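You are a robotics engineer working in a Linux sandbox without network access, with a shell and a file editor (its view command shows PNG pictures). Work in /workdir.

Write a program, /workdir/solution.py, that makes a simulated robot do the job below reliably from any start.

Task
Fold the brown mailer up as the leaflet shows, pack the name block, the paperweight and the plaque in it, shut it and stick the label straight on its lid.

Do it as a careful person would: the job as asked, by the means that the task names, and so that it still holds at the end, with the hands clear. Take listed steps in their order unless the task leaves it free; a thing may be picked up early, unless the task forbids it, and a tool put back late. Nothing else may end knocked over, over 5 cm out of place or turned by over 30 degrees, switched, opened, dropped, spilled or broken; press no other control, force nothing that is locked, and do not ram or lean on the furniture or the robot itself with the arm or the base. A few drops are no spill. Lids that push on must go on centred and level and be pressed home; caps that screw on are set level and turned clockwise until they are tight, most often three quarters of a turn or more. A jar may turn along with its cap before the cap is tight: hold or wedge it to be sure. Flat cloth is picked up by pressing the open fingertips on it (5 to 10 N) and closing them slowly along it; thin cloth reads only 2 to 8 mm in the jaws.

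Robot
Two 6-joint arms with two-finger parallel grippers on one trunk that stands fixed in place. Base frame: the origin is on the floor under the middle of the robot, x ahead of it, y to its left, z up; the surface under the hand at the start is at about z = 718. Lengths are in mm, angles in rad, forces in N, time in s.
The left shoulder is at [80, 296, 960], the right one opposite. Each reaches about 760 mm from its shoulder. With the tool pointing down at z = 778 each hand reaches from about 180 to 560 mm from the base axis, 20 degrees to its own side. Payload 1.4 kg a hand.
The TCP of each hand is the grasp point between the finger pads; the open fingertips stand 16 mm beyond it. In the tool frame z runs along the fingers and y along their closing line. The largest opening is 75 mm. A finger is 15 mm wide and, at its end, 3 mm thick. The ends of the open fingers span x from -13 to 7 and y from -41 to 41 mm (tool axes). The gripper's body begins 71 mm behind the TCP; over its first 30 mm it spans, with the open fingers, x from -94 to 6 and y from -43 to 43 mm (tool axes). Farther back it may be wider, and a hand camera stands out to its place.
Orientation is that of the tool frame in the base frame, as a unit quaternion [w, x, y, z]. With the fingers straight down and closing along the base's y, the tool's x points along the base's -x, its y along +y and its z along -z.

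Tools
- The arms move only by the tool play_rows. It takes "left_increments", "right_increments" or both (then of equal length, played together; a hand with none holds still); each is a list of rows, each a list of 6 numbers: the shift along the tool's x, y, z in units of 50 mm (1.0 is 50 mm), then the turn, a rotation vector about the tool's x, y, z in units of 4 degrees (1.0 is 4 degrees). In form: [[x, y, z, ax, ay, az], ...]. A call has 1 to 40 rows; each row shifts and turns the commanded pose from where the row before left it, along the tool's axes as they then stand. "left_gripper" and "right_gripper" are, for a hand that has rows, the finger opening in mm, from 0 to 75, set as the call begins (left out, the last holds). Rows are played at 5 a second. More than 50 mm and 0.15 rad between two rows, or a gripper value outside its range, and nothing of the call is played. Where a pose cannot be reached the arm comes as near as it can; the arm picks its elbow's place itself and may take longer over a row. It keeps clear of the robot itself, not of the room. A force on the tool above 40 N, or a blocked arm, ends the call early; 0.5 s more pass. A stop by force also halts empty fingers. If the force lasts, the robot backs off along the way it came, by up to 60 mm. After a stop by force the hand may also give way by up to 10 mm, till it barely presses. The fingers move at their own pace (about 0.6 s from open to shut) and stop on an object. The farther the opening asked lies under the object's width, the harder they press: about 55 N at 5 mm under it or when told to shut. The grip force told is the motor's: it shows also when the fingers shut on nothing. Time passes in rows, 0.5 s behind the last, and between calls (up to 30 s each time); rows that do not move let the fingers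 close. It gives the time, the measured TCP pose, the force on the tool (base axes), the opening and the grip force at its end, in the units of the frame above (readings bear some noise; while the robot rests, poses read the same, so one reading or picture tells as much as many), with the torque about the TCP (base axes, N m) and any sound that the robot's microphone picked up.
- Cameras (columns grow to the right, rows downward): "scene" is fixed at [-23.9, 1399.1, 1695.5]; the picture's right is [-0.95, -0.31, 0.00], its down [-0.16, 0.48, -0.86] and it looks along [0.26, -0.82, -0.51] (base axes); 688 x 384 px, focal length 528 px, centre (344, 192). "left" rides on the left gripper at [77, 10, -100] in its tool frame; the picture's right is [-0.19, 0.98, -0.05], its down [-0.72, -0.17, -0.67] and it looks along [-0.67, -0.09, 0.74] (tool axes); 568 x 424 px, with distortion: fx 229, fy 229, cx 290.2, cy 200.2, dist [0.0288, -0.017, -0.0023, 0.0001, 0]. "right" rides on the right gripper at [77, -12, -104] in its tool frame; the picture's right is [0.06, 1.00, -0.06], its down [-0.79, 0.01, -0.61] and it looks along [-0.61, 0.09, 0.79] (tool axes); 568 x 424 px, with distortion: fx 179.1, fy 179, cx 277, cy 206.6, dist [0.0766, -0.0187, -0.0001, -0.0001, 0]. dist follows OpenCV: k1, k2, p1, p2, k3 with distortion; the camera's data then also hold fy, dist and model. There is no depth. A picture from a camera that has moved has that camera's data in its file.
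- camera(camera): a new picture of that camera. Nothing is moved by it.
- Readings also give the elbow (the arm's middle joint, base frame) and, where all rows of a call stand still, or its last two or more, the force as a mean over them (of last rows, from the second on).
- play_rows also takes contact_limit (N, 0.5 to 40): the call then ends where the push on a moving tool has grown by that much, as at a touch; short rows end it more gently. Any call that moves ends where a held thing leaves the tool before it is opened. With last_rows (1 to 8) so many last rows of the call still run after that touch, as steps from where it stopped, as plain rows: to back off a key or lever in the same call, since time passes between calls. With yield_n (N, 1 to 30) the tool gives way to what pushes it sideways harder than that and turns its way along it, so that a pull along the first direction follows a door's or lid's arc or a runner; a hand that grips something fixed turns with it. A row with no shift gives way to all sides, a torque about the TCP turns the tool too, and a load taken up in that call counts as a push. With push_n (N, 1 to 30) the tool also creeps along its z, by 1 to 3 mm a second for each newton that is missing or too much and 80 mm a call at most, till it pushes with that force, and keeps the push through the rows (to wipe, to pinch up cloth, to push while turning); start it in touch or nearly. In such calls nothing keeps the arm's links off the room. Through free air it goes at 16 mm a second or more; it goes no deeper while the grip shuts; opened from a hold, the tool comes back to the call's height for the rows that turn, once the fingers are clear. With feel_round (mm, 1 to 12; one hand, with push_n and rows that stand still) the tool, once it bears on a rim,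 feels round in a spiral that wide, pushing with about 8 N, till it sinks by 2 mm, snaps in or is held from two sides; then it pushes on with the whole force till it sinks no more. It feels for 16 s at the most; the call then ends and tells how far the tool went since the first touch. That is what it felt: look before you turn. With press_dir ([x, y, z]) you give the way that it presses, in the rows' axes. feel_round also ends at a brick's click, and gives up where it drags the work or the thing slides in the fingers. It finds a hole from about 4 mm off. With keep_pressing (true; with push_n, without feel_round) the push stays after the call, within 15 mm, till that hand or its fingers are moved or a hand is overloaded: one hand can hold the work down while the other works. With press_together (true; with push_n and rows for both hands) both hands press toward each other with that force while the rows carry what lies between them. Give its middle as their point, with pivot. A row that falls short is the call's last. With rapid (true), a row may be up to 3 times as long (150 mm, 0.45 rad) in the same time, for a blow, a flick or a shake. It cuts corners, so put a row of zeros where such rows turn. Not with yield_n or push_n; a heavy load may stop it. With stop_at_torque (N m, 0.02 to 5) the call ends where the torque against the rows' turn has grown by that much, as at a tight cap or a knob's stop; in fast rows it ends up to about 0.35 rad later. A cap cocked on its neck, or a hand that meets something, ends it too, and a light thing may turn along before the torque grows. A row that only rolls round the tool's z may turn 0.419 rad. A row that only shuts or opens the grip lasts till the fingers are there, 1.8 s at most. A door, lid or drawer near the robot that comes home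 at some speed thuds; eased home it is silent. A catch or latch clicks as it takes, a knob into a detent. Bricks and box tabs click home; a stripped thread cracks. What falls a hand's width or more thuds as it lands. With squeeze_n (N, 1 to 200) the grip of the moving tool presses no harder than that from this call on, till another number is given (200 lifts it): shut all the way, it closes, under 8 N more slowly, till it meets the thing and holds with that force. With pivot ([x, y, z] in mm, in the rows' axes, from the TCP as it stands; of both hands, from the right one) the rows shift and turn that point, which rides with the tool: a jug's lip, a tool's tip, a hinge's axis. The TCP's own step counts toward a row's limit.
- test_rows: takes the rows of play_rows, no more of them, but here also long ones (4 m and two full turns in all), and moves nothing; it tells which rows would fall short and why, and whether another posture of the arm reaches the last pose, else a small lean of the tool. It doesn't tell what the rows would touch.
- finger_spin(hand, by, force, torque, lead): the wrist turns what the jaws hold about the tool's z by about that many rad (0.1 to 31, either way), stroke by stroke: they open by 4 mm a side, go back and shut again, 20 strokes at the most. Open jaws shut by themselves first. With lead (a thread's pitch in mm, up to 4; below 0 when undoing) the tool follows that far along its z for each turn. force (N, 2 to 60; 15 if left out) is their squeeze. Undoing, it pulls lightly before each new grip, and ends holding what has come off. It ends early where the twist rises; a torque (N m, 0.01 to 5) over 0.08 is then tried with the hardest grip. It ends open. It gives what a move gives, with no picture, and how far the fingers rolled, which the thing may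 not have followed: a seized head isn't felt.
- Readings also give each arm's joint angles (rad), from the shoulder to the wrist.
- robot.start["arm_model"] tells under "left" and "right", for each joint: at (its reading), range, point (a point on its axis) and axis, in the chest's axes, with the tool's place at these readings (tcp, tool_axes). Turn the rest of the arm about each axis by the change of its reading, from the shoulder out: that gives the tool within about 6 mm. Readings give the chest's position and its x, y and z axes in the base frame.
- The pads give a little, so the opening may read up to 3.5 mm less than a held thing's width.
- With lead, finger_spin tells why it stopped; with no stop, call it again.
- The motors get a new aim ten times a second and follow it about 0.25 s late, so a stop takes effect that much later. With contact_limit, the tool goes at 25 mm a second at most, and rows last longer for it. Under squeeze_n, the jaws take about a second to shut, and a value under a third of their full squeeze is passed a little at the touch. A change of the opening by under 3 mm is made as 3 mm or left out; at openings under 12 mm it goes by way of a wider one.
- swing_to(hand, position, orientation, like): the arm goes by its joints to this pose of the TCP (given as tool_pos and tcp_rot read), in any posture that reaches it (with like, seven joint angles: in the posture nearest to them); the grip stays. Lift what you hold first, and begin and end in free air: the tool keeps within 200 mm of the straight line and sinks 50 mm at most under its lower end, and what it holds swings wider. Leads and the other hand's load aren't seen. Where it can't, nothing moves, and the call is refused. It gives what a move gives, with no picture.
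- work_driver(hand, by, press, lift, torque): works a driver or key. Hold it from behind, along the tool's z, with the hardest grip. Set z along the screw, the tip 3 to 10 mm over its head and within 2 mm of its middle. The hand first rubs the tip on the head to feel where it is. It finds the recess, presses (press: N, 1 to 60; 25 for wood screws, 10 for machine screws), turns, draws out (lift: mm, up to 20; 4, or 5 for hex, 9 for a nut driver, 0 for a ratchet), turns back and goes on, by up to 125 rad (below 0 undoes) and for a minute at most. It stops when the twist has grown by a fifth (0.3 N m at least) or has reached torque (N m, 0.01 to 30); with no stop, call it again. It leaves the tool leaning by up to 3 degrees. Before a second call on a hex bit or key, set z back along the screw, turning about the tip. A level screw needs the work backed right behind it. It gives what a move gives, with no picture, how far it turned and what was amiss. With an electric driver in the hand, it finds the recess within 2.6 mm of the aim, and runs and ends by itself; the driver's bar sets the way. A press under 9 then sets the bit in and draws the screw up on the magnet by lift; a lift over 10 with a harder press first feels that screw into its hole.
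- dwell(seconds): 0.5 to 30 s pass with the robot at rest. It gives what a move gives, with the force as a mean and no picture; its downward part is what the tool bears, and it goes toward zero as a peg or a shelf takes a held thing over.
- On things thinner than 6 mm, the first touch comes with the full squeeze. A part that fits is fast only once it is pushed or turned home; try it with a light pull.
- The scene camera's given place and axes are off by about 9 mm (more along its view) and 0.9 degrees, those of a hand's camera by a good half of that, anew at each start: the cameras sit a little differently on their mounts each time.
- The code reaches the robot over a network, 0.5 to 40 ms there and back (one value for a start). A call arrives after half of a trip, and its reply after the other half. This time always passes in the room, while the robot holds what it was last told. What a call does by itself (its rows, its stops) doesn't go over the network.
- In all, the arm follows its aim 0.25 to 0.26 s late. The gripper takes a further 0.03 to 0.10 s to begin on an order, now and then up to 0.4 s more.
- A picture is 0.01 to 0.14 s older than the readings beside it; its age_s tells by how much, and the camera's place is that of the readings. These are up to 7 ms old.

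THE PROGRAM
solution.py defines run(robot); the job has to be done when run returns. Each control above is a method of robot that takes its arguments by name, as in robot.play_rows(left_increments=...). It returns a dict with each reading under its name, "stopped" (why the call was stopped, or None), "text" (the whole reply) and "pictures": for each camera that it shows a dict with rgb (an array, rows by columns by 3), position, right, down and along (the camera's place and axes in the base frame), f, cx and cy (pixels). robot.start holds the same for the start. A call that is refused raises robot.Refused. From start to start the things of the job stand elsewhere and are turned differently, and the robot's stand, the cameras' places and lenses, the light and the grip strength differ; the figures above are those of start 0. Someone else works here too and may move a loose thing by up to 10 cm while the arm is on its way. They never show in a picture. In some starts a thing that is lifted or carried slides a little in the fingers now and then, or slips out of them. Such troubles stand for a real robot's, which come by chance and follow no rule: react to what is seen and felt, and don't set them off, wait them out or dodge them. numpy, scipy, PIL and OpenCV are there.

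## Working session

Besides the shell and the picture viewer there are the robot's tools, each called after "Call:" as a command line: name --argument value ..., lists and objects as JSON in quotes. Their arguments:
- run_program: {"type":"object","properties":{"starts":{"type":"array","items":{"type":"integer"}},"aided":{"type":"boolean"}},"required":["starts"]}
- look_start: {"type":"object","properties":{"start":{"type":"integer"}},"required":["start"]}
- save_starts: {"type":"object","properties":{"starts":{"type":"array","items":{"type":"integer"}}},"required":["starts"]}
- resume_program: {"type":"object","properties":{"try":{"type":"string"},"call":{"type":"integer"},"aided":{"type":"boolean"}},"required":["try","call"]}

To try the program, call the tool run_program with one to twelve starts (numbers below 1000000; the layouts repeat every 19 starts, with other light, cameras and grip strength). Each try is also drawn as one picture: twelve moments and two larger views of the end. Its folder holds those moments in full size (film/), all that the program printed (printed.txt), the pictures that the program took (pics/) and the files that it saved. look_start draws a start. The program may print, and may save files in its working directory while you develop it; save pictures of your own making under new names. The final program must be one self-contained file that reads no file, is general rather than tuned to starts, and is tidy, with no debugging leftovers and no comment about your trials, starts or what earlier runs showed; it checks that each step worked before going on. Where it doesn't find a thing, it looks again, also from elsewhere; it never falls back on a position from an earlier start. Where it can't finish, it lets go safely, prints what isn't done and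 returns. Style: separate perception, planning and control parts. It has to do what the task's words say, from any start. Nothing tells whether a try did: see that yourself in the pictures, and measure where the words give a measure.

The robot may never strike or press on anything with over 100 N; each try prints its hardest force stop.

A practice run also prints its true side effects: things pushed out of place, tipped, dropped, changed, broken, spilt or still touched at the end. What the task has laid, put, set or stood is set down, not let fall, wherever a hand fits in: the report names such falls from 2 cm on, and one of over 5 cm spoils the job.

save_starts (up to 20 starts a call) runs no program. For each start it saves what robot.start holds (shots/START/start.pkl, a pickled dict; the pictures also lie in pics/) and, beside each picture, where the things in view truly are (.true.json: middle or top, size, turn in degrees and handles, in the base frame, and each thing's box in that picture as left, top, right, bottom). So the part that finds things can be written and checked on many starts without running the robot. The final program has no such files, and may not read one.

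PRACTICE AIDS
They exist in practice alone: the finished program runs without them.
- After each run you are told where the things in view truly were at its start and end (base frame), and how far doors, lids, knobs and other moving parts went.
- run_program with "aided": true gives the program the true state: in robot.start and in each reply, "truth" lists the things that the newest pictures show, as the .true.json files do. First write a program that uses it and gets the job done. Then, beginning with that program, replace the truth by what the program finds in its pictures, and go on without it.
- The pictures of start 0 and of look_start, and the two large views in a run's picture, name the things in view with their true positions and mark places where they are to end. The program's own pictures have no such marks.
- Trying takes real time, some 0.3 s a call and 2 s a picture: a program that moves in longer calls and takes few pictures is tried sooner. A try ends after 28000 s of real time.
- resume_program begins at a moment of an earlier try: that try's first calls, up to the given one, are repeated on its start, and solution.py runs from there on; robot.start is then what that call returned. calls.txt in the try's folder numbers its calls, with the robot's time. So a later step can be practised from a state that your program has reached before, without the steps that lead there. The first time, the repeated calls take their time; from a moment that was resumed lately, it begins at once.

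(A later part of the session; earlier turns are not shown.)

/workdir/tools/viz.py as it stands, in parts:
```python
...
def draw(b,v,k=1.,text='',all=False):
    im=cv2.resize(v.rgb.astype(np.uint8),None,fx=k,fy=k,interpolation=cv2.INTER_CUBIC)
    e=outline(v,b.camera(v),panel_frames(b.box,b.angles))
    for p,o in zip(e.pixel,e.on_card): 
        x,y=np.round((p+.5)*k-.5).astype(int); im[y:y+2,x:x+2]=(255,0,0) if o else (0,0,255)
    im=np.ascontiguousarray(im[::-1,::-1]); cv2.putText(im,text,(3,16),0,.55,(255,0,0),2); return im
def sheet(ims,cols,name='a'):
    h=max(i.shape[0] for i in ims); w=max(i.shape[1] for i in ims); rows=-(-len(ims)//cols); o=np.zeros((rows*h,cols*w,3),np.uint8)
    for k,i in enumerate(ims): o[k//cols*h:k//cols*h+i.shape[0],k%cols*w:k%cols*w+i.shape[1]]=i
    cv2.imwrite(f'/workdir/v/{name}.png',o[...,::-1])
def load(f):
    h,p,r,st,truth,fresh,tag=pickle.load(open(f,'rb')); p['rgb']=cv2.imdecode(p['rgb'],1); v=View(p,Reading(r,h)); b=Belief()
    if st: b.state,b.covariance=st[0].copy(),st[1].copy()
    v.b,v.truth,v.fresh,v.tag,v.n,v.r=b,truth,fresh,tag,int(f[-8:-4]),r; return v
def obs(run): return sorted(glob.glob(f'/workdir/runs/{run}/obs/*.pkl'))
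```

```bash
cd /workdir && cat dev/acts.py
```

```text
from ctl import *
import io,contextlib
Z=np.array([0,0,1.])
def quiet(f,*a):
    with contextlib.redirect_stdout(io.StringIO()): return f(*a)
def other(h): return 'left' if h=='right' else 'right'
def G(h,g): return {h[0]+'g':g}
class Crease:
    """frame at a crease: u outward, z up"""
    def __init__(s,M,name,shift,roll,gap=28):
        _,c,d,_=PAN[name]; u=np.r_[d,0.]; t=np.cross(Z,u); o=np.r_[c,0.]; o=o+abs(t)*(shift-abs(t)@o)
        s.H=M@frame(np.column_stack([u,t,Z]),o); s.roll=roll; s.gap=gap
    def key(s,f,r,a,push=0,lift=0,dz=0,du=0,down=0):
        e=np.array([np.cos(f*DEG),0,np.sin(f*DEG)]); n=np.array([-e[2],0,e[0]])
        T=hand(r*e-1.5*n+[du,0,dz],lean(0,a),[0,s.roll,0],s.at())
        return s.H@T,s.H[:3,:3]@(lift*n-push*e-down*Z)
    def at(s): return [1,s.roll*(s.gap/2 if s.gap else -2.5),16]
    def where(s,c,h):
        p=apply(inv(s.H)@c.pose(h),s.at()); return 'f%.0f r%.1f z%.1f'%(np.degrees(np.arctan2(p[2]+1.5,p[0])),np.hypot(p[0],p[2]),p[2])
def pin_keys(M,p,z,x,f=22):
    K=lambda h:M@hand([p[0],p[1],h],z,x)
    return [K(40),K(6),K(1.3),(K(1.3),-f*Z)]
def now(c,n): return c.truth[n]['now'] if n in c.truth else np.nan
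def duo(c,h,keys,pin,share=.5,**kw):
    """the pinning hand takes up a share of the sideways force"""
    return c.go(**{h:keys,other(h):[(pin[0],pin[1]-share*k[1]*[1,1,0]) for k in keys]},**kw)
def flick(c,h,C,name,R,f1,pre,load,pin,a=7,late=None):
    """friction lift of a flat edge"""
    down=2+pre*.35
    duo(c,h,[C.key(0,R,a,dz=20,du=10),C.key(0,R,a,dz=7,du=9),C.key(0,R,a,dz=1.5,du=8),C.key(0,R,a,du=7,down=2.5),C.key(0,R,a,pre*.5,down=4),C.key(0,R,a,pre,down=down)],pin,**G(h,C.gap),hold=1); w0=C.where(c,h)
    F0=C.H[:3,:3].T@c.r[h+'_ft_force']
    duo(c,h,[C.key(f,R,a,np.interp(f,[3,12],[pre,late or pre]),load*min(1,f/15)) for f in np.r_[0,1,2.5,np.linspace(0,f1,9)[1:]]],pin); w1=C.where(c,h); f=now(c,name)
    F1=C.H[:3,:3].T@c.r[h+'_ft_force']
    duo(c,h,[C.key(f1,R+4,a),C.key(0,R+8,a,dz=R*np.sin(f1*DEG))],pin)
    print(name,w0,F0.round(0),'|',w1,F1.round(0),'lift',f,'rest',now(c,name)); return now(c,name)
def world(c,skip=()):
    M=c.e.box(); B=BODY+[block(M,[-900,-900,-100],[900,900,-1.5])]+panel_blocks(M,c.e.angles(),skip)
    for t in c.__dict__.setdefault('things',{}).values(): B.append(t)
    return B
def transit(c,h,key,gap=None):
    T=key[0] if isinstance(key,tuple) else key; o=other(h); B=world(c); g0=c.r[h+'_finger_gap']; g=g0 if gap is None else gap
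    ob=balls(o,inverse(o,c.pose(o))[0],c.r[o+'_finger_gap'])
    def room(Q):
        b=balls(h,Q,g); return np.minimum(clearance(*b,B),apart(b,ob)-10)
    q1,m=inverse(h,T)
    if m<0: print('   transit: out of reach',h,m,q1.round(2).tolist())
    path=route(h,inverse(h,c.goal[h][0])[0],q1,room)
    if path is None: raise RuntimeError('no route')
    s=np.r_[0,np.cumsum(np.linalg.norm(np.diff(path,axis=0)*SPAN,axis=1))]; u=np.linspace(0,s[-1],int(s[-1]/20)+2)[1:]
    Q=np.stack([np.interp(u,s,np.array(path)[:,i]) for i in range(6)],1)
    c.go(**{h:list(forward(h,Q)[0])},**G(h,g),step=45,turn=.11)
def boxpose(M,x,y,yaw): return frame(rot([0,0,yaw*DEG]),[x,y,M[2,3]])
def carry(c,h,N,x=30,roll=1,lift=12):
    M=sync(c); f=now(c,'front'); F=panel_frames(np.eye(4),{'front':f})['front']
    K=lambda r:F@hand([x,-53.5-r,0],[0,1,0],[roll,0,0])
    transit(c,h,M@K(70),30); c.go(**{h:M@K(28)}); c.go(**G(h,0),hold=4); c.say('grip',h)
    c.go(**{h:[up(M,lift)@K(28)]+[up(blend(M,N,s),lift)@K(28) for s in np.linspace(0,1,12)]+[N@K(28)]}); c.say('set',h)
    c.go(**G(h,30),hold=3); c.go(**{h:N@K(80)}); sync(c); c.say('off',h)
def park(c,h): transit(c,h,frame(DOWN,[300,300*SIDE[h],900]))
def ori(az,le,ro,k=1):
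    if k<0: az,ro=180-az,180-ro
    return rot(le*DEG*dirn(az+90))@axes_zx([0,0,-1],dirn(ro))
def at(p,R,e=END): return frame(R,np.asarray(p,float)-R@np.asarray(e,float))
def pin2(c,h,M,x=25,y=0,f=10,gap=50,le=35):
    k=-SIDE[h]; K=lambda z:M@at([k*x,y,z],ori(0,le,0,k))
    transit(c,h,K(25),gap); c.go(**{h:[K(6),K(1.3),(K(1.3),-f*Z)]}); return [K(1.3),K(25)]
def ear(c,h,name,f1=143,hold=8):
    M=sync(c); ang=c.e.angles(); k=-SIDE[h]; s=-1 if name[0]=='f' else 1
    R=ori(-10,48,-125,k) if s<0 else ori(-30,50,-133,k)
    def K(f,r=36,off=5,load=0):
        F=panel_frames(np.eye(4),{**ang,name:f})[name]; y=s*np.interp(f,[45,90,140],[80,69,62])
        return M@at(apply(F,[k*(85+r),y,-off]),R),load*(M@F)[:3,2]
    transit(c,h,K(0,40,16),0)
    for fs in ([0,15,30,45,60,75,90],[105,120,130,f1]):
        c.go(**{h:[K(f,load=min(2.5,f/15)) for f in fs]}); c.say('f%d'%fs[-1],h)
    c.call('dwell',seconds=hold)
    c.go(**{h:[K(f) for f in range(130,50,-15)]}); c.say('off',h)
def unpin(c,h):
    T=c.goal[h][0]; c.go(**{h:[T,up(T,5),up(T,70)]})
def hold_ears(c,h,M):
    k=-SIDE[h]; L=lambda z,y=-1,le=28:M@at([85*k,y,z],ori(-90,le,-90))
    f0=c.e.angles()['back']
    if f0<79:
        A=lambda f:M@about([0,53.5,0],[1,0,0],f-90)@inv(M)@L(12,17,40)
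        transit(c,h,A(f0)@frame(p=[0,0,-50]),20); c.go(**{h:A(f0)}); c.go(**G(h,0),hold=4,squeeze_n=20)
        c.go(**{h:[(A(f),-4*Z) for f in np.linspace(f0,93,6)]+[(A(95),-8*Z)]},hold=1); c.say('back',h)
        c.go(**{h:A(93)}); c.go(**G(h,20),hold=2)
    else: transit(c,h,L(62),30)
def both_ears(c,h,M):
    k=-SIDE[h]; L=lambda z:M@at([85*k,5,z],ori(-90,35,-90)); F=-13*Z
    c.go(**{h:L(17)}); c.go(**G(h,0),hold=6,squeeze_n=22)
    c.go(**{h:[(L(16),F*.4),(L(14),F*.7),(L(12),F),(L(10),F),(L(8),F),(L(8),F),(L(8),F*.5)]},hold=1); c.say('held',h)
    c.go(**G(h,0),hold=1,squeeze_n=200)
    return c.goal[h]
def hold_wall(c,h,M):
    k=-SIDE[h]; L=lambda z:M@at([84.5*k,0,z],ori(-90,30,-90))
    transit(c,h,L(68),36); c.go(**{h:L(25)}); c.go(**G(h,0),hold=4,squeeze_n=25); c.go(**{h:(L(25),-7*Z)}); return c.goal[h]
def let_go(c,h,gap=30):
    T=c.goal[h][0]; c.go(**{h:T}); c.go(**G(h,gap),hold=3); c.go(**{h:up(T,65)})
def raise_side(c,h,M,pin):
    k=-SIDE[h]; S='R' if k>0 else 'L'
    C=Crease(M,'outer'+S,-27,-k,40); transit(c,h,C.key(0,116.5,12,dz=25,du=7),40)
    flick(c,h,C,'outer'+S,116.5,45,10,1.5,pin,12,5)
    assert now(c,'outer'+S)>4
    C=Crease(M,'outer'+S,-27,-k,0)
    c.go(**{h:[C.key(0,132,40,dz=60),C.key(0,132,50,dz=15),C.key(0,127,50,dz=6),C.key(0,110,50,1,dz=6),C.key(10,100,50,1)]},**G(h,0)); c.say('under',h)
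    c.go(**{h:[C.key(f,100,np.interp(f,[40,80],[50,30]),lift=1.5) for f in (20,35,50,65)]}); c.say('up',h)
def roll_side(c,h,M):
    k=-SIDE[h]
    K=lambda x,z,g,F,az=-90,le=28:(M@at([k*x,-3,z],ori(az,le,-90,k),[1,k*(g/2+1.5),16]),M[:3,:3]@[k*F[0],0,F[1]])
    c.go(**{h:K(100,98,0,(-1.5,0),-55,32)},squeeze_n=200)
    c.go(**{h:[K(76,98,50,(-2,0),-70,30),K(58,88,50,(-2,-2)),K(50,72,50,(-2,-3)),K(48,59,50,(0,-4)),K(50,42,50,(0,-4))]},**G(h,50)); c.say('c',h)
    for x,z,g,F in [(55.5,33,38,(0,-4)),(64,22,27,(0,-4)),(74,15,16,(0,-3)),(80,13,6,(0,-3))]:
        c.go(**{h:K(x,z,g,F)},**G(h,g),hold=1); c.say('r%d'%x,h)
    c.go(**{h:K(69,15,30,(0,0))},**G(h,30),hold=3); c.say('open',h)
    c.go(**{h:K(69,70,30,(0,0))}); c.go(**{h:K(79,66,0,(0,0))},**G(h,0),hold=2)
    c.go(**{h:[K(79,57,0,(0,-f)) for f in (0,8,16)]},hold=2); c.say('home',h)
    c.go(**{h:[K(79,57,0,(0,0)),K(79,75,0,(0,0))]}); c.say('off',h)
def flick(c,h,C,name,R,f1,pre,load,pin,a=7,late=None,share=.7):
    """friction lift of a flat edge"""
    c.go(**{h:[C.key(0,R,a,dz=20,du=9),C.key(0,R,a,dz=7,du=8),C.key(0,R,a,dz=1.5,du=7),C.key(0,R,a,du=7,down=7)]},**G(h,C.gap),hold=1); w=C.where(c,h)
    dz=apply(inv(C.H)@c.pose(h),C.at())[2]+2; C.H=up(C.H,dz)
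    duo(c,h,[C.key(0,R,a,du=7,down=2),C.key(0,R,a,down=2),C.key(0,R,a,pre*.5,down=2+pre*.15),C.key(0,R,a,pre,down=2+pre*.3)],pin,share,hold=1); w0=C.where(c,h)
    F0=C.H[:3,:3].T@c.r[h+'_ft_force']
    duo(c,h,[C.key(0,R,a,pre,down=2)]+[C.key(f,R,a,np.interp(f,[3,12],[pre,late or pre]),load*min(1,f/15)) for f in np.r_[np.array([0,1,2,3.5])/R/DEG,np.linspace(0,f1,9)[1:]]],pin,share); w1=C.where(c,h); f=now(c,name)
    F1=C.H[:3,:3].T@c.r[h+'_ft_force']
    duo(c,h,[C.key(f1,R+4,a),C.key(0,R+8,a,dz=R*np.sin(f1*DEG))],pin)
    print(name,w,'|',w0,F0.round(0),'|',w1,F1.round(0),'lift',f,'rest',now(c,name)); return dz
def raise_side(c,h,M,pin):
    k=-SIDE[h]; S='R' if k>0 else 'L'
    C=Crease(M,'outer'+S,-27,-k,40); transit(c,h,C.key(0,116.5,12,dz=25,du=7),40)
    dz=flick(c,h,C,'outer'+S,116.5,45,7,1.5,pin,12,5)
    assert now(c,'outer'+S)>4
    C=Crease(up(M,dz),'outer'+S,-27,-k,0)
    c.go(**{h:[C.key(0,132,40,dz=60),C.key(0,132,50,dz=15),C.key(0,127,50,dz=6),C.key(0,110,50,1,dz=6),C.key(10,100,50,1)]},**G(h,0)); c.say('under',h)
    c.go(**{h:[C.key(f,100,np.interp(f,[40,80],[50,30]),lift=1.5) for f in (20,35,50,65)]}); c.say('up',h)
def tuck_key(M,k,lid,t,pitch=None,beta=45,r=26,x=45,gap=0):
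    """gap>0: the upper finger's tip lies on the tuck's outer face"""
    fr=lambda t:panel_frames(np.eye(4),{'back':89,'lid':lid,'tuck':t})['tuck']
    z=np.array([-k*np.cos(beta*DEG),-np.sin(beta*DEG),0]); xx=np.array([k*np.sin(beta*DEG),-np.cos(beta*DEG),0])
    R=fr(t if pitch is None else pitch-lid)[:3,:3]@axes_zx(z,xx); s=-np.sign(axes_zx(z,xx)[2,1])
    return M@at(apply(fr(t),[k*x,212+r,-2.5*(gap>0)]),R,[1,s*gap/2,16])
def wing(c,h,f1=155,hold=8):
    M=sync(c); ang=c.e.angles(); k=-SIDE[h]; name='wing'+'RL'[k<0]
    R=ori(-20,55,-125,k)
    def K(f,r=34,off=5,load=0):
        F=panel_frames(np.eye(4),{**ang,name:f})[name]
        return M@at(apply(F,[k*(77+r),108.5+45,-off]),R),load*(M@F)[:3,2]
    transit(c,h,K(0,38,16),0)
    for fs in ([0,15,30,45],[60,75,90],[105,120,130],[142,f1]):
        c.go(**{h:[K(f,load=min(3.5,f/12)) for f in fs]}); c.say('f%d'%fs[-1],h)
    c.call('dwell',seconds=hold)
    c.go(**{h:[K(f) for f in range(140,45,-15)]}); c.say('off',h)
def hold_front(c,h,x=45,le=35,F=9):
    M=sync(c); k=-SIDE[h]; L=lambda z:M@at([x*k,-53.5,z],ori(0,le,0,k))
    transit(c,h,L(68),30); c.go(**{h:L(27)}); c.go(**G(h,0),hold=4,squeeze_n=40); c.go(**{h:(L(27),-F*Z)}); return c.goal[h]
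def wing(c,h,f1=158,hold=8):
    M=sync(c); ang=c.e.angles(); k=-SIDE[h]; name='wing'+'RL'[k<0]
    R=ori(-20,55,-125,k)
    def K(f,r=30,off=5,load=0,lid=None):
        if lid is None: lid=np.interp(f,[0,15,75,135],[ang['lid'],9,9,-8])
        F=panel_frames(np.eye(4),{'back':90,'lid':lid,name:f})[name]
        return M@at(apply(F,[k*(77+r),108.5+32,-off]),R),load*(M@F)[:3,2]
    transit(c,h,K(0,32,16),0)
    for fs in ([0,15,30,45],[60,75,90],[105,120,130],[142,f1]):
        c.go(**{h:[K(f,load=min(4.5,f/6)) for f in fs]}); c.say('f%d'%fs[-1],h)
    c.call('dwell',seconds=hold)
    c.go(**{h:[K(f,lid=0) for f in range(140,45,-15)]}); c.say('off',h)
def shut(c,h):
    M=sync(c); k=-SIDE[h]; R=ori(0,40,0,k); o=other(h)
    def K(f,off=4,load=0,s=82):
        F=panel_frames(np.eye(4),{'back':90,'lid':f})['lid']
        return M@at(apply(F,[k*30,108.5+s,-off]),R),load*(M@F)[:3,2]
    transit(c,h,K(-12,12),0)
    c.go(**{h:[K(f,load=2.5) for f in range(-10,31,10)]}); c.say('l30',h)
    c.go(**{h:K(45,load=2.5)}); c.say('l45',h)
    T=c.goal[o][0]; c.go(**{o:T}); c.go(**G(o,20),hold=3); c.go(**{o:T@frame(p=[0,0,-110])}); M=sync(c); c.say('free',h); c.mark('half')
    for f in (55,65,75,85,90): c.go(**{h:K(f,2,3)},hold=1); c.say('l%d'%f,h)
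    c.go(**{h:K(90,2,8)},hold=1); c.say('press',h); c.shot(o); c.mark('down'); c.call('dwell',seconds=8)
    for f in (90,80,60,30): c.go(**{h:K(f,4)},hold=1); c.say('up%d'%f,h)
    c.shot(o)
def wing(c,h,hold=8):
    M=sync(c); ang=c.e.angles(); k=-SIDE[h]; name='wing'+'RL'[k<0]
    R=ori(0,50,0,k); s=-np.sign(R[1,1])
    def K(f,r=30,off=3,load=0,lid=None):
        if lid is None: lid=np.interp(f,[0,15,75,125],[ang['lid'],ang['lid']+10,ang['lid']+10,ang['lid']])
        F=panel_frames(np.eye(4),{'back':90,'lid':lid,name:f})[name]
        return M@at(apply(F,[k*(77+r),108.5+32,-off]),R,[1,s*19,16]),load*(M@F)[:3,2]
    transit(c,h,K(0,30,16),36)
    for fs in ([0,15,30,45],[60,75,90],[105,120,130]):
        c.go(**{h:[K(f,r=np.interp(f,[45,110],[30,34]),load=min(4.5,f/6)) for f in fs]}); c.say('f%d'%fs[-1],h)
    F=M@panel_frames(np.eye(4),{'back':90,'lid':ang['lid']})['lid']
    P=lambda g,r=34:at(apply(F,[k*(77-r),108.5+38,-2]),M[:3,:3]@R,[1,-s*g/2,16])
    for g in (24,13): c.go(**{h:P(g)},**G(h,g),hold=3,squeeze_n=20); c.say('g%d'%g,h)
    c.call('dwell',seconds=hold)
    c.go(**{h:P(45)},**G(h,45)); c.go(**{h:P(45,-25)},step=12); c.say('off',h)
def tuck(c,h):
    M=sync(c); k=-SIDE[h]; l0=c.e.angles()['lid']
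    def K(l,t,F=0,r=30):
        return tuck_key(M,k,l,t,r=r),-F*Z
    transit(c,h,K(l0,0)[0]@frame(p=[0,0,-45]),30); c.go(**{h:K(l0,0)}); c.go(**G(h,0),hold=4,squeeze_n=35); c.say('grip',h)
    c.go(**{h:[K(-5,30),K(-10,60,1),K(-15,85,2),K(-28,104,3)]},hold=1); c.say('t100',h); c.call('dwell',seconds=8)
    c.go(**{h:[K(-22,80),K(-16,62)]}); c.go(**G(h,30),hold=2); c.go(**{h:K(-16,62)[0]@frame(p=[0,0,-45])}); c.say('off',h)
def pinch(c,h):
    M=sync(c); k=-SIDE[h]; l0=c.e.angles()['lid']
    F=M@panel_frames(np.eye(4),{'back':89,'lid':l0+3})['lid']
    R=rot([-l0*DEG,0,0])@axes_zx([-k*.3,-1,0],[k,0,0]); s=-np.sign(R[2,1])
    K=lambda d,g,b=3:F@at([k*30,212-d,-b],R,[1,s*g/2,16])
    transit(c,h,K(-42,36,8),36)
    for d in (-10,0,15,30): c.go(**{h:K(d,36,8)},hold=1); c.say('d%d'%d,h)
    for g in (22,5): c.go(**{h:K(34,g)},**G(h,g),hold=3,squeeze_n=25); c.say('g%d'%g,h)
    c.call('dwell',seconds=8); c.say('held',h)
    c.go(**{h:K(32,66,7)},**G(h,66),hold=2); c.go(**{h:K(-25,66,7)},step=15); c.say('off',h)
def shut(c,h):
    M=sync(c); k=-SIDE[h]; o=other(h); l0=c.e.angles()['lid']; g=36
    def K(f,off=0,load=0,g=g):
        F=panel_frames(np.eye(4),{'back':90,'lid':f})['lid']; R=rot([np.interp(f,[0,60],[0,15])*DEG,0,0])@ori(0,20,0,k); s=np.sign(R[1,1])
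        return M@up(at(apply(F,[k*8,212-20,-2]),R,[1,s*g/2,16]),off),M[:3,:3]@[0,-.35*load*(f<80),-load]
    transit(c,h,K(l0-3,40),g)
    for fs in ([l0,10],[20,30],[40,50],[60],[70]): c.go(**{h:[K(f,load=3) for f in fs]},step=12); c.say('l%d'%fs[-1],h)
    c.go(**{h:K(70,load=3,g=55)},**G(h,55),hold=1); c.say('open',h)
    for f in (80,90): c.go(**{h:K(f,0,3,55)},hold=1); c.say('l%d'%f,h)
    c.go(**{h:K(90,0,8,55)},hold=1); c.say('press',h); c.shot(h); c.mark('down'); c.call('dwell',seconds=8)
    for z in (3,15,50): c.go(**{h:K(90,z,0,55)},hold=1); c.say('up%d'%z,h)
    c.shot(h)
def wing1(c,h):
    M=sync(c); ang=c.e.angles(); k=-SIDE[h]; name='wing'+'RL'[k<0]; b=50*DEG
    def K(f):
        F=panel_frames(M,{'back':90,'lid':ang['lid'],name:f})[name]
        return F@hand([k*(77+24),108.5+52,0],[-k*np.sin(b),-np.cos(b),0],[k,0,0])
    B=frame(p=[0,0,-55])
    transit(c,h,K(0)@B,30); c.go(**{h:K(0)}); c.go(**G(h,0),hold=4,squeeze_n=35)
    c.go(**{h:[K(f) for f in range(0,101,10)]},hold=1); c.say('w100',h); c.call('dwell',seconds=5)
    c.go(**{h:[K(f) for f in range(90,54,-7)]}); c.go(**G(h,30),hold=2); c.go(**{h:K(55)@B}); c.say('off',h)
def wing2(c,h,hold=8):
    M=sync(c); ang=c.e.angles(); k=-SIDE[h]; name='wing'+'RL'[k<0]
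    R=ori(0,55,0,k); s=-np.sign(R[1,1])
    F=M@panel_frames(np.eye(4),{'back':90,'lid':ang['lid']})['lid']
    P=lambda g,r=34,b=2:at(apply(F,[k*(77-r),108.5+45,-b]),M[:3,:3]@R,[1,-s*g/2,16])
    transit(c,h,P(38,-48,8),38)
    for r in (-10,10,34): c.go(**{h:(P(38,r,7),-4*k*M[:3,0])}); c.say('r%d'%r,h)
    for g in (24,14): c.go(**{h:P(g)},**G(h,g),hold=3,squeeze_n=20)
    c.call('dwell',seconds=hold); c.say('g%d'%g,h)
    c.go(**{h:P(66,34,7)},**G(h,66),hold=2); c.go(**{h:P(66,-25,7)},step=15); c.say('off',h)
def let_go(c,h,gap=30):
    T=c.goal[h][0]; c.go(**{h:T}); c.go(**G(h,gap),hold=3); c.go(**{h:T@frame(p=[0,0,-70])})
def let_go(c,h,gap=30):
    T=c.goal[h][0]; c.go(**{h:T}); c.go(**G(h,gap),hold=3); c.go(**{h:[up(T,30)@frame(p=[0,0,-10]),up(T,30)@frame(p=[0,0,-50])]})
def shut(c,h):
    M=sync(c); k=-SIDE[h]; o=other(h); l0=c.e.angles()['lid']; g=33; t=113
    def K(f,off=0,load=0,g=g,pitch=None,a=None):
        F=panel_frames(np.eye(4),{'back':90,'lid':f})['lid']
        if pitch is None: pitch=max(0,f-33)
        if a is None: a=g*np.sin((t-(90-f+pitch))*DEG)/np.sin(t*DEG)-2.3
        R=rot([pitch*DEG,0,0])@ori(0,15,0,k); s=np.sign(R[1,1])
        return M@up(at(apply(F,[k*5,212-a,-1.5]),R,[1,s*g/2,16]),off),M[:3,:3]@[0,-.2*load*(f<80),-load]
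    transit(c,h,K(l0-3,45),g)
    for fs in ([l0,10],[20,30],[40,50],[60],[66],[72]): c.go(**{h:[K(f,load=4) for f in fs]},step=12); c.say('l%d'%fs[-1],h)
    c.mark('in')
    L=lambda f,z=0,F=3:K(f,z,F,42,0,26)
    c.go(**{h:L(74)},**G(h,42),hold=1); c.say('open',h)
    for f in (82,90): c.go(**{h:L(f)},hold=1); c.say('l%d'%f,h)
    c.go(**{h:L(90,0,8)},hold=1); c.say('press',h); c.shot(h); c.mark('down'); c.call('dwell',seconds=8)
    for z in (3,15,50): c.go(**{h:L(90,z,0)},hold=1); c.say('up%d'%z,h)
    c.shot(h)
```

```bash
cd /workdir && cat dev/ctl.py; for r in 042 046 060 063 071 073 077 078 079; do echo "=== $r"; cat runs/${r}_start8/solution.py; done
```

```text
import pickle,os
from kin import *
SHORT={'front wall':'front','back wall':'back','lid':'lid','tuck flap':'tuck'}
for a,b in (('left','L'),('right','R')):
    for u,w in {'front ear':'fear','back ear':'bear','lid wing':'wing','outer wall':'outer','wall top':'top','inner wall':'inner'}.items(): SHORT[a+' '+u]=w+b
END=np.array([1,0,16.]); GIVE=1/np.array([290,280,225,13.2,13.2,13.2])
DRAG=np.array([.002,.002,.002,.009,.009,.009])
def hand(p,z,x,at=END):
    R=axes_zx(z,x); return frame(R,np.asarray(p,float)-R@np.asarray(at,float))
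class Ctl:
    def __init__(s,robot):
        s.robot=robot; s.r=robot.start; s.e=Est(robot.start); s.n=0; s.truth={}; s.pics=[]
        s.cmd={h:read_pose(s.r,h) for h in HANDS}; s.note(s.r); s.want={h:None for h in HANDS}
    def __getstate__(s): return {k:v for k,v in s.__dict__.items() if k not in('robot','pics')}
    @staticmethod
    def load(robot,path):
        s=pickle.load(open('/workdir/runs/'+path+'.pkl','rb')); s.robot=robot; s.pics=[]; return s
    def mark(s,name): pickle.dump(s,open(name+'.pkl','wb')); print('MARK',name,s.n)
    def note(s,r):
        if 'truth' in r: s.truth={SHORT.get(t['name'][13:],t['name']):t for t in r['truth']}
    def call(s,name,**kw):
        s.n+=1; r=getattr(s.robot,name)(**kw); s.note(r)
        if 'clock' in r: s.r=r
        for l in r['text'].split('\n'):
            if not l.startswith(('clock','left_','right_','chest','taken','left joints','right joints')): print('   >',s.n,l[:230])
        return r
    def q(s,h): return np.array(s.r[h+'_joint angles'])[J]
    def pose(s,h): return s.e.tool(h,s.r)
    def aim(s,h):
        T=read_pose(s.r,h); U=s.pose(h); C=s.cmd[h]
        return frame(U[:3,:3]@T[:3,:3].T@C[:3,:3],C[:3,3]+U[:3,3]-T[:3,3])
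    def shot(s,h):
        p=s.call('camera',camera=h)['pictures'][h]
        os.makedirs('obs',exist_ok=True); pickle.dump((h,s.r,p,s.e,s.truth),open('obs/%03d_%s.pkl'%(s.n,h),'wb'))
        return p
    def look(s,h,**kw): return s.e.see_box(h,s.r,s.shot(h),**kw)
    def go(s,left=None,right=None,step=25,turn=0.12,lg=None,rg=None,hold=0,**kw):
        if not hasattr(s,'goal'): s.goal={h:(s.pose(h),np.zeros(3)) for h in HANDS}
        goals={h:[k if isinstance(k,tuple) else (k,np.zeros(3)) for k in (g if isinstance(g,list) else [g])] for h,g in zip(HANDS,(left,right)) if g is not None}
        for h,g in zip(HANDS,(lg,rg)):
            if g is not None and h not in goals: goals[h]=[s.goal[h]]
        n=max(len(g) for g in goals.values())
        path={h:[] for h in goals}; load={h:[] for h in goals}; at=dict(s.goal)
        for i in range(n+hold):
            to={h:g[min(i,len(g)-1)] for h,g in goals.items()}; k=1
            for h in goals:
                D=inv(at[h][0])@to[h][0]
                k=max(k,int(np.ceil(np.linalg.norm(D[:3,3])/step)),int(np.ceil(np.linalg.norm(rotvec(D[:3,:3]))/turn+np.linalg.norm(to[h][1]-at[h][1])/8)))
            for h in goals:
                path[h]+=[blend(at[h][0],to[h][0],(j+1)/k) for j in range(k)]
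                load[h]+=[at[h][1]+(to[h][1]-at[h][1])*(j+1)/k for j in range(k)]
            at=to
        s.goal.update(at)
        gp={h:s.r[h+'_finger_gap'] if g is None else g for h,g in zip(HANDS,(lg,rg))}
        N=len(next(iter(path.values()))); PP={h:path.get(h) or [s.pose(h)]*N for h in HANDS}
        d=[hands_gap(a,gp['left'],b,gp['right']) for a,b in zip(PP['left'],PP['right'])]
        if min(d)<10: print('   HANDS near',round(min(d)),np.argmin(d),N)
        for h in goals:
            q=s.q(h); worst=0
            for i,T in enumerate(path[h]):
                path[h][i],q,err=s.e.to_reading(h,T,q)
                if err>worst: worst,qw=err,q
                q0,drag=s.__dict__.setdefault('drag',{}).get(h,(q,0*q)); drag=np.clip(drag+1.5*(q-q0),-DRAG,DRAG); s.drag[h]=(q,drag)
                U,P,A=s.e.kin[h].chain(q); dq=GIVE*(np.cross(A,apply(U,END)-P)@load[h][i]/1000)+drag
                path[h][i]=path[h][i]@inv(U)@s.e.kin[h].fk(q+dq)
            if worst>2: print('   UNREACHABLE',h,round(worst,1),np.round(qw,2).tolist())
        N=len(next(iter(path.values())))
        for a in range(0,N,40):
            args=dict(kw)
            for h in goals:
                rows=[]
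                for T in path[h][a:a+40]:
                    D=inv(s.cmd[h])@T; s.cmd[h]=T
                    rows.append([float(x) for x in np.r_[D[:3,3]/50,np.degrees(rotvec(D[:3,:3]))/4]])
                args[h+'_increments']=rows
            if lg is not None: args['left_gripper']=lg
            if rg is not None: args['right_gripper']=rg
            r=s.call('play_rows',**args)
            if r['stopped'] or 'short' in r['text']:
                for h in goals: s.cmd[h]=read_pose(r,h); s.goal[h]=(s.pose(h),np.zeros(3))
                if 'held thing' in r['text']: return s.go(**{h:g[-1] for h,g in goals.items()},step=step,lg=lg,rg=rg,hold=hold,**kw)
                s.fails=getattr(s,'fails',0)+1; print('   apart',apart(*[balls(h,joints(r,h),r[h+'_finger_gap']) for h in HANDS]).round())
                if s.fails>3: raise RuntimeError('stopped')
                return False
        return True
    def true_box(s):
        m=s.truth['brown mailer']; return frame(rot([0,0,m['yaw']*DEG]),m['centre'])
    def say(s,tag,hs=HANDS,M=None):
        M=s.e.box() if M is None else M; I=inv(M); o=f'{s.n} {tag}:'
        for h in ([hs] if isinstance(hs,str) else hs):
            p=apply(I@s.pose(h),END); o+=f" {h[0]}{p} d{apply(I@s.goal[h][0],END)-p} F{(I[:3,:3]@s.r[h+'_ft_force']).round(0)} g{s.r[h+'_finger_gap']:.0f}"
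        m=s.truth.get('brown mailer')
        if m: o+=f" box{apply(I,m['centre']).round(0)} {m['yaw']:.0f} t{m['tilt']}"
        last=s.__dict__.setdefault('said',{})
        for k in NAMES:
            v=s.truth.get(k,{}).get('now')
            if v is not None and abs(v-last.get(k,0))>=1.5: o+=f' {k}={v:.0f}'; last[k]=v
        print(' '.join(o.replace('. ',' ').replace('.]',']').split()).replace('[ ','[').replace(' ]',']'))
DOWN=axes_zx([0,0,-1],[-1,0,0])
def calibrate_aided(c):
    st=c.robot.start; m=c.truth['brown mailer']; e=c.e
    e.forget(BOX,m['centre']+[0,0,m['yaw']],[.5,.5,.3,.01,.01,.3])
    for h in HANDS: print(e.see_tips(h,st,st['pictures'][h]),e.see_box(h,st,st['pictures'][h]))
    M=e.box(); ctr=M[:3,3]
    for dx,dy,dz,tx,ty,rz in [(0,130,130,0,0,.6),(60,140,90,-.5,-.2,-.5),(40,110,100,-.3,-.6,.2),(-20,150,70,-.6,.1,0),(100,120,70,-.2,-.2,-.9)]:
        g={h:frame(rot([k*tx,ty,0])@rot([0,0,k*rz])@DOWN,ctr+[dx,k*dy,dz]) for h,k in zip(HANDS,(1,-1))}
        c.go(**g,hold=1); print([c.look(h) for h in HANDS])
def about(p,axis,deg):
    R=rot(unit(axis)*deg*DEG); return frame(R,np.asarray(p)-R@p)

def sync(c,show=False):
    """aided: take the mailer's state from the truth"""
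    m=c.truth.get('brown mailer')
    if m: c.e.x[44:46]=m['centre'][:2]; c.e.x[49]=m['yaw']
    for i,n in enumerate(HINGES):
        if n in c.truth: c.e.x[ANG.start+i]=c.truth[n]['now']
    return c.e.box()
def lean(az,a):
    """tool z when the wrist leans by a toward azimuth az"""
    return [-np.sin(a*DEG)*np.cos(az*DEG),-np.sin(a*DEG)*np.sin(az*DEG),-np.cos(a*DEG)]
def dirn(az): return np.array([np.cos(az*DEG),np.sin(az*DEG),0])
def up(T,z): return frame(p=[0,0,z])@T
=== 042
import sys,time; sys.path.insert(0,'/workdir/dev')
from acts import *
def run(robot):
    c=Ctl.load(robot,'022_start8/cal'); M=c.e.box(); X=[1,0,0]; c.goal={h:(c.pose(h),0*Z) for h in HANDS}
    C=Crease(M,'front',40,1,40); pin=pin_keys(M,[40,30],lean(90,20),X,22)
    transit(c,'right',pin[0],0); transit(c,'left',C.key(0,60,7,dz=30),40)
    c.go(right=pin)
    for i in range(3):
        if flick(c,'left',C,'front',54,30,14,4,pin[-1])>2.5: break
    R=54;a=18
    c.go(left=[C.key(0,R,a,dz=8,du=7),C.key(0,R,a,dz=1.5,du=5),C.key(0,R,a,du=4,down=2),C.key(0,R,a,9,down=3)]+[C.key(f,R,a+f/4,9-f/10,3.5) for f in range(5,61,5)]); c.say('f60','left')
    c.go(left=[C.key(f,R,33) for f in (50,40,30,20)]+[C.key(20,R+15,33)],right=pin[::-1]); c.say('off','left')
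    M=sync(c)
    C=Crease(M,'back',10,-1,40); pin=pin_keys(M,[10,-38],lean(-90,52),X,18)
    transit(c,'right',C.key(0,215,7,dz=30),40); transit(c,'left',pin[0],0)
    R=207;a=20
    c.go(left=pin,right=[C.key(0,R,a,dz=20,du=7),C.key(0,R,a,dz=7,du=6),C.key(0,R,a,dz=1.5,du=5),C.key(0,R,a,du=4,down=3),C.key(0,R,a,5,down=4),C.key(0,R,a,7,down=4)],hold=1)
    K=lambda f:C.key(f,R-5*(f/35)**2,a,7-f/30,min(1.2,f/15))
    c.mark('edge')
    for fs in [(1,2,4,8,12,16,20),(24,),(28,),(32,)]: duo(c,'right',[K(f) for f in fs],pin[-1]); c.say('lift','right')
    duo(c,'right',[K(36)],pin[-1]); c.say('lift','right')
    duo(c,'right',[K(f) for f in (35,30,25,20,15,12)]+[C.key(12,R+12,20)],pin[-1]); c.say('rest','right')
    if now(c,'lid')<1: return
    C=Crease(M,'back',10,-1,0)
    c.go(right=[C.key(0,222,50,dz=30),C.key(0,218,50,dz=12),C.key(0,213,50,dz=4),C.key(0,203,50,1,dz=4),C.key(2,195,50,3,dz=4),C.key(8,180,55,2)],rg=0); c.say('under','right')
    la=lambda f:np.interp(f,[70,140],[55,10])
    for fr in ([(20,180),(30,180)],[(40,180),(50,180),(60,175),(70,160)],[(80,120),(90,80),(100,62),(110,55)],[(120,52),(130,52),(140,52),(143,52)]):
        c.go(right=[C.key(f,r,la(f),lift=240/r) for f,r in fr],step=20); c.say('f%d'%fr[-1][0],'right')
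        if now(c,'back')<8: return
    c.call('dwell',seconds=10)
    c.go(right=[C.key(f,55,la(f)) for f in range(140,59,-20)]+[C.key(30,130,52)]); c.say('off','right')
    c.go(left=pin[::-1]); c.mark('back')
    M=sync(c); C=Crease(M,'front',40,1,0); pin=pin_keys(M,[40,12],lean(0,20),X,18); f0=now(c,'front')
    transit(c,'left',C.key(0,85,50,dz=25),0); transit(c,'right',pin[0],0)
    c.go(right=pin,left=C.key(f0-8,62,50)); c.say('pin')
    la=lambda f:np.interp(f,[70,140],[50,40])
    c.go(left=[C.key(f,45,la(f),lift=5) for f in np.linspace(f0,144,14)]); c.say('f140')
    c.call('dwell',seconds=10)
    c.go(left=[C.key(f,45,la(f)) for f in range(140,59,-20)]+[C.key(40,80,50)]); c.go(right=pin[::-1]); c.say('off'); c.mark('front')
=== 046
import sys,time; sys.path.insert(0,'/workdir/dev')
from acts import *
def run(robot):
    c=Ctl.load(robot,'042_start8/front'); M=sync(c)
    park(c,'right')
    quiet(carry,c,'left',boxpose(M,400,0,215)); park(c,'left')
    quiet(carry,c,'right',boxpose(M,370,0,270)); c.mark('B'); M=sync(c)
    off=pin2(c,'right',M); c.say('pin')
    ear(c,'left','fearL'); ear(c,'left','bearL'); c.go(right=off); park(c,'right')
    off=pin2(c,'left',M); c.say('pin')
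    ear(c,'right','fearR'); ear(c,'right','bearR')
    c.mark('ears')
=== 060
import sys,time; sys.path.insert(0,'/workdir/dev')
from acts import *
def run(robot):
    c=Ctl.load(robot,'046_start8/ears'); M=sync(c)
    unpin(c,'left'); park(c,'left'); pin2(c,'right',M,x=35,le=30); M=sync(c)
    quiet(hold_ears,c,'left',M); pin=both_ears(c,'left',M)
    unpin(c,'right'); M=sync(c)
    raise_side(c,'right',M,pin); roll_side(c,'right',sync(c)); pin=hold_wall(c,'right',sync(c)); let_go(c,'left'); c.say('one'); c.mark('one')
    raise_side(c,'left',sync(c),pin); roll_side(c,'left',sync(c)); c.shot('left'); c.mark('two')
=== 063
import sys,time; sys.path.insert(0,'/workdir/dev')
from acts import *
def run(robot):
    c=Ctl.load(robot,'060_start8/one'); pin=c.goal['right']
    raise_side(c,'left',sync(c),pin); roll_side(c,'left',sync(c)); c.shot('left'); c.mark('two')
    M=sync(c); transit(c,'left',M@at([-60,-30,110],ori(-120,30,-90)),40); c.shot('left'); c.shot('scene')
=== 071
import sys,time; sys.path.insert(0,'/workdir/dev')
from acts import *
def run(robot):
    c=Ctl.load(robot,'063_start8/two')
    park(c,'left'); let_go(c,'right'); park(c,'right'); hold_front(c,'left',50,45); wing1(c,'right'); wing2(c,'right'); park(c,'right')
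    let_go(c,'left'); park(c,'left'); hold_front(c,'right',50,45); wing1(c,'left'); wing2(c,'left'); c.mark('wings')
    tuck(c,'left'); c.mark('T1'); pinch(c,'left'); park(c,'left'); let_go(c,'right'); park(c,'right'); c.mark('T2')
=== 073
import sys,time; sys.path.insert(0,'/workdir/dev')
from acts import *
def run(robot):
    c=Ctl.load(robot,'072_start8/T2')
    shut(c,'right'); c.shot('scene')
=== 077
import sys,time; sys.path.insert(0,'/workdir/dev')
from acts import *
def grip(tau,beta,side,y=-27,z=0):
    R=rot([-tau*DEG,0,0])@rot([0,0,beta*DEG])@axes_zx([0,1,0],[side,0,0]); return at([0,y,z],R)
def lab(c): t=c.truth['label']; print('   label',t['centre'],t['yaw'],t['tilt'],t['size'],t['foot_top_z'])
def run(robot):
    c=Ctl.load(robot,'075_start8/shut'); h='right'; M=sync(c)
    t=c.truth['label']; L=frame(rot([0,0,t['yaw']*DEG]),t['centre']); c.L=L
    c.things={'feeder':block(L,[-60,-18,-76],[60,102,0])}
    transit(c,'left',at([470,-130,830],ori(100,35,100)),75)
    transit(c,h,L@grip(27,0,1,-60,3),20); c.shot(h)
    c.go(right=L@grip(27,0,1,-27,-2),step=10,hold=1); c.shot(h); lab(c)
    c.go(rg=0,hold=4,squeeze_n=200); c.say('grip',h,L); c.shot(h); c.shot('left'); lab(c); c.mark('grip')
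    for y,z in ((-32,8),(-40,20),(-55,35),(-80,50)):
        c.go(right=L@grip(27+z/4,0,1,y,z),step=6); c.say('pull',h,L); c.shot('left'); lab(c)
    c.shot(h); c.mark('lifted')
=== 078
import sys,time; sys.path.insert(0,'/workdir/dev')
from acts import *
def grip(tau,beta,side,y=-27,z=0):
    R=rot([-tau*DEG,0,0])@rot([0,0,beta*DEG])@axes_zx([0,1,0],[side,0,0]); return at([0,y,z],R)
def lab(c): t=c.truth['label']; print('   label',t['centre'],t['yaw'],t['tilt'],t['size'],t['foot_top_z'])
def run(robot):
    c=Ctl.load(robot,'077_start8/lifted'); h='right'; M=sync(c); c.fails=0
    L=M@frame(p=[15,2,54.5])
    transit(c,'left',M@at([-60,15,85],ori(180,30,180)),75)
    c.go(right=[L@grip(42,0,1,-15,80)]); c.shot('left'); lab(c)
    for y,z in ((-12,52),(-14,40),(-19,28),(-25,14),(-27,6)):
        c.go(right=L@grip(42,0,1,y,z),step=6,hold=1); c.say('lay',h,L); c.shot('left'); lab(c)
    c.mark('laid')
    c.go(right=L@grip(42,0,1,-27,10),rg=12,hold=3); c.shot('left'); lab(c)
    for y,z in ((-35,14),(-45,20),(-60,35)):
        c.go(right=L@grip(42,0,1,y,z),step=6,hold=1); c.say('away',h,L); c.shot('left'); lab(c)
    c.mark('left')
=== 079
import sys,time; sys.path.insert(0,'/workdir/dev')
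from acts import *
def grip(tau,beta,side,y=-27,z=0):
    R=rot([-tau*DEG,0,0])@rot([0,0,beta*DEG])@axes_zx([0,1,0],[side,0,0]); return at([0,y,z],R)
def lab(c): t=c.truth['label']; print('   label',t['centre'],t['yaw'],t['tilt'],t['size'],t['foot_top_z'])
def run(robot):
    c=Ctl.load(robot,'078_start8/laid'); h='right'; M=sync(c); c.fails=0
    L=M@frame(p=[15,2,54.5]); P=lambda y,z:L@at([3,y,z],ori(180,30,180))
    c.go(left=P(22,20),lg=0); c.go(left=[P(22,0),(P(22,0),-7*Z)],hold=1); c.say('press',M=L); c.shot('left')
    c.go(right=L@grip(42,0,1,-25,12),rg=12,hold=3); c.shot('left'); lab(c)
    for y,z in ((-32,12),(-39,13),(-46,15),(-55,18),(-70,30)):
        c.go(right=L@grip(42,0,1,y,z),step=6,hold=1); c.say('away',h,L); c.shot('left'); lab(c)
    c.mark('left')
    park(c,'right'); c.go(left=[P(22,0),P(22,30)]); c.shot('left'); lab(c)
    for y in (0,-27): c.go(left=[P(y,25),P(y,0),(P(y,0),-7*Z)],hold=2); c.go(left=[P(y,0),P(y,25)]); c.shot('left'); lab(c)
    c.say('end')
```

View /workdir/start0/pics/000_scene.png

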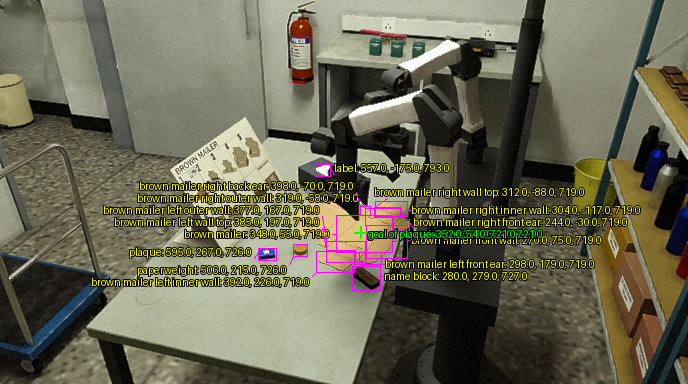

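```bash
cd /workdir && cat > /tmp/a.py <<'E'
import sys; sys.path.insert(0,'/workdir/tools')
from viz import *
V=[load(f) for f in obs('081_start39')]
print([(v.n,v.tag,v.hand) for v in V])
b=V[18].b
sheet([draw(b,v,.7,v.tag+' '+v.hand) for v in V[:8]+V[18:22]],4)
for k,t in V[-1].truth.items():
    if 'now' not in t: print(k,t)
E
python3 /tmp/a.py
```

```text
[(5, 'survey', 'left'), (6, 'survey', 'right'), (9, 'survey', 'left'), (10, 'survey', 'right'), (13, 'survey', 'left'), (14, 'survey', 'right'), (17, 'survey', 'left'), (18, 'survey', 'right'), (21, 'cal', 'left'), (23, 'cal', 'left'), (25, 'cal', 'left'), (27, 'cal', 'left'), (29, 'cal', 'left'), (32, 'cal', 'right'), (34, 'cal', 'right'), (36, 'cal', 'right'), (38, 'cal', 'right'), (40, 'cal', 'right'), (43, 'label', 'right'), (46, 'name block', 'left'), (48, 'paperweight', 'left'), (50, 'plaque', 'left'), (56, 'slid', 'left'), (62, 'slid', 'left')]
brown mailer {'name': 'brown mailer', 'centre': [271.0, 53.0, 714.0], 'size': [176.0, 107.0, 3.0], 'yaw': -100.0, 'tilt': 0, 'foot_top_z': [713.0, 716.0]}
name block {'name': 'name block', 'centre': [263.0, 327.0, 722.0], 'size': [86.0, 34.0, 18.0], 'yaw': -121.0, 'tilt': 0, 'foot_top_z': [713.0, 731.0]}
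brown mailer inside {'name': 'brown mailer inside', 'top': [275.0, 52.0, 716.0], 'size': [132.0, 80.0], 'yaw': -100.0}
paperweight {'name': 'paperweight', 'centre': [461.0, 191.0, 721.0], 'size': [42.0, 42.0, 16.0], 'yaw': -138.0, 'tilt': 0, 'foot_top_z': [713.0, 729.0]}
plaque {'name': 'plaque', 'centre': [355.0, 290.0, 721.0], 'size': [50.0, 34.0, 16.0], 'yaw': -44.0, 'tilt': 0, 'foot_top_z': [713.0, 729.0]}
label {'name': 'label', 'centre': [353.0, -410.0, 788.0], 'size': [60.0, 80.0, 0.0], 'yaw': -89.0, 'tilt': 0, 'foot_top_z': [787.0, 788.0]}
label feeder {'name': 'label feeder', 'centre': [396.0, -409.0, 750.0], 'size': [120.0, 118.0, 75.0], 'yaw': -89.0, 'tilt': 0, 'foot_top_z': [713.0, 788.0]}
leaflet {'name': 'leaflet', 'centre': [708.0, 116.0, 845.0], 'size': [420.0, 193.0, 265.0], 'yaw': -88.0, 'tilt': 0, 'foot_top_z': [713.0, 978.0]}
```

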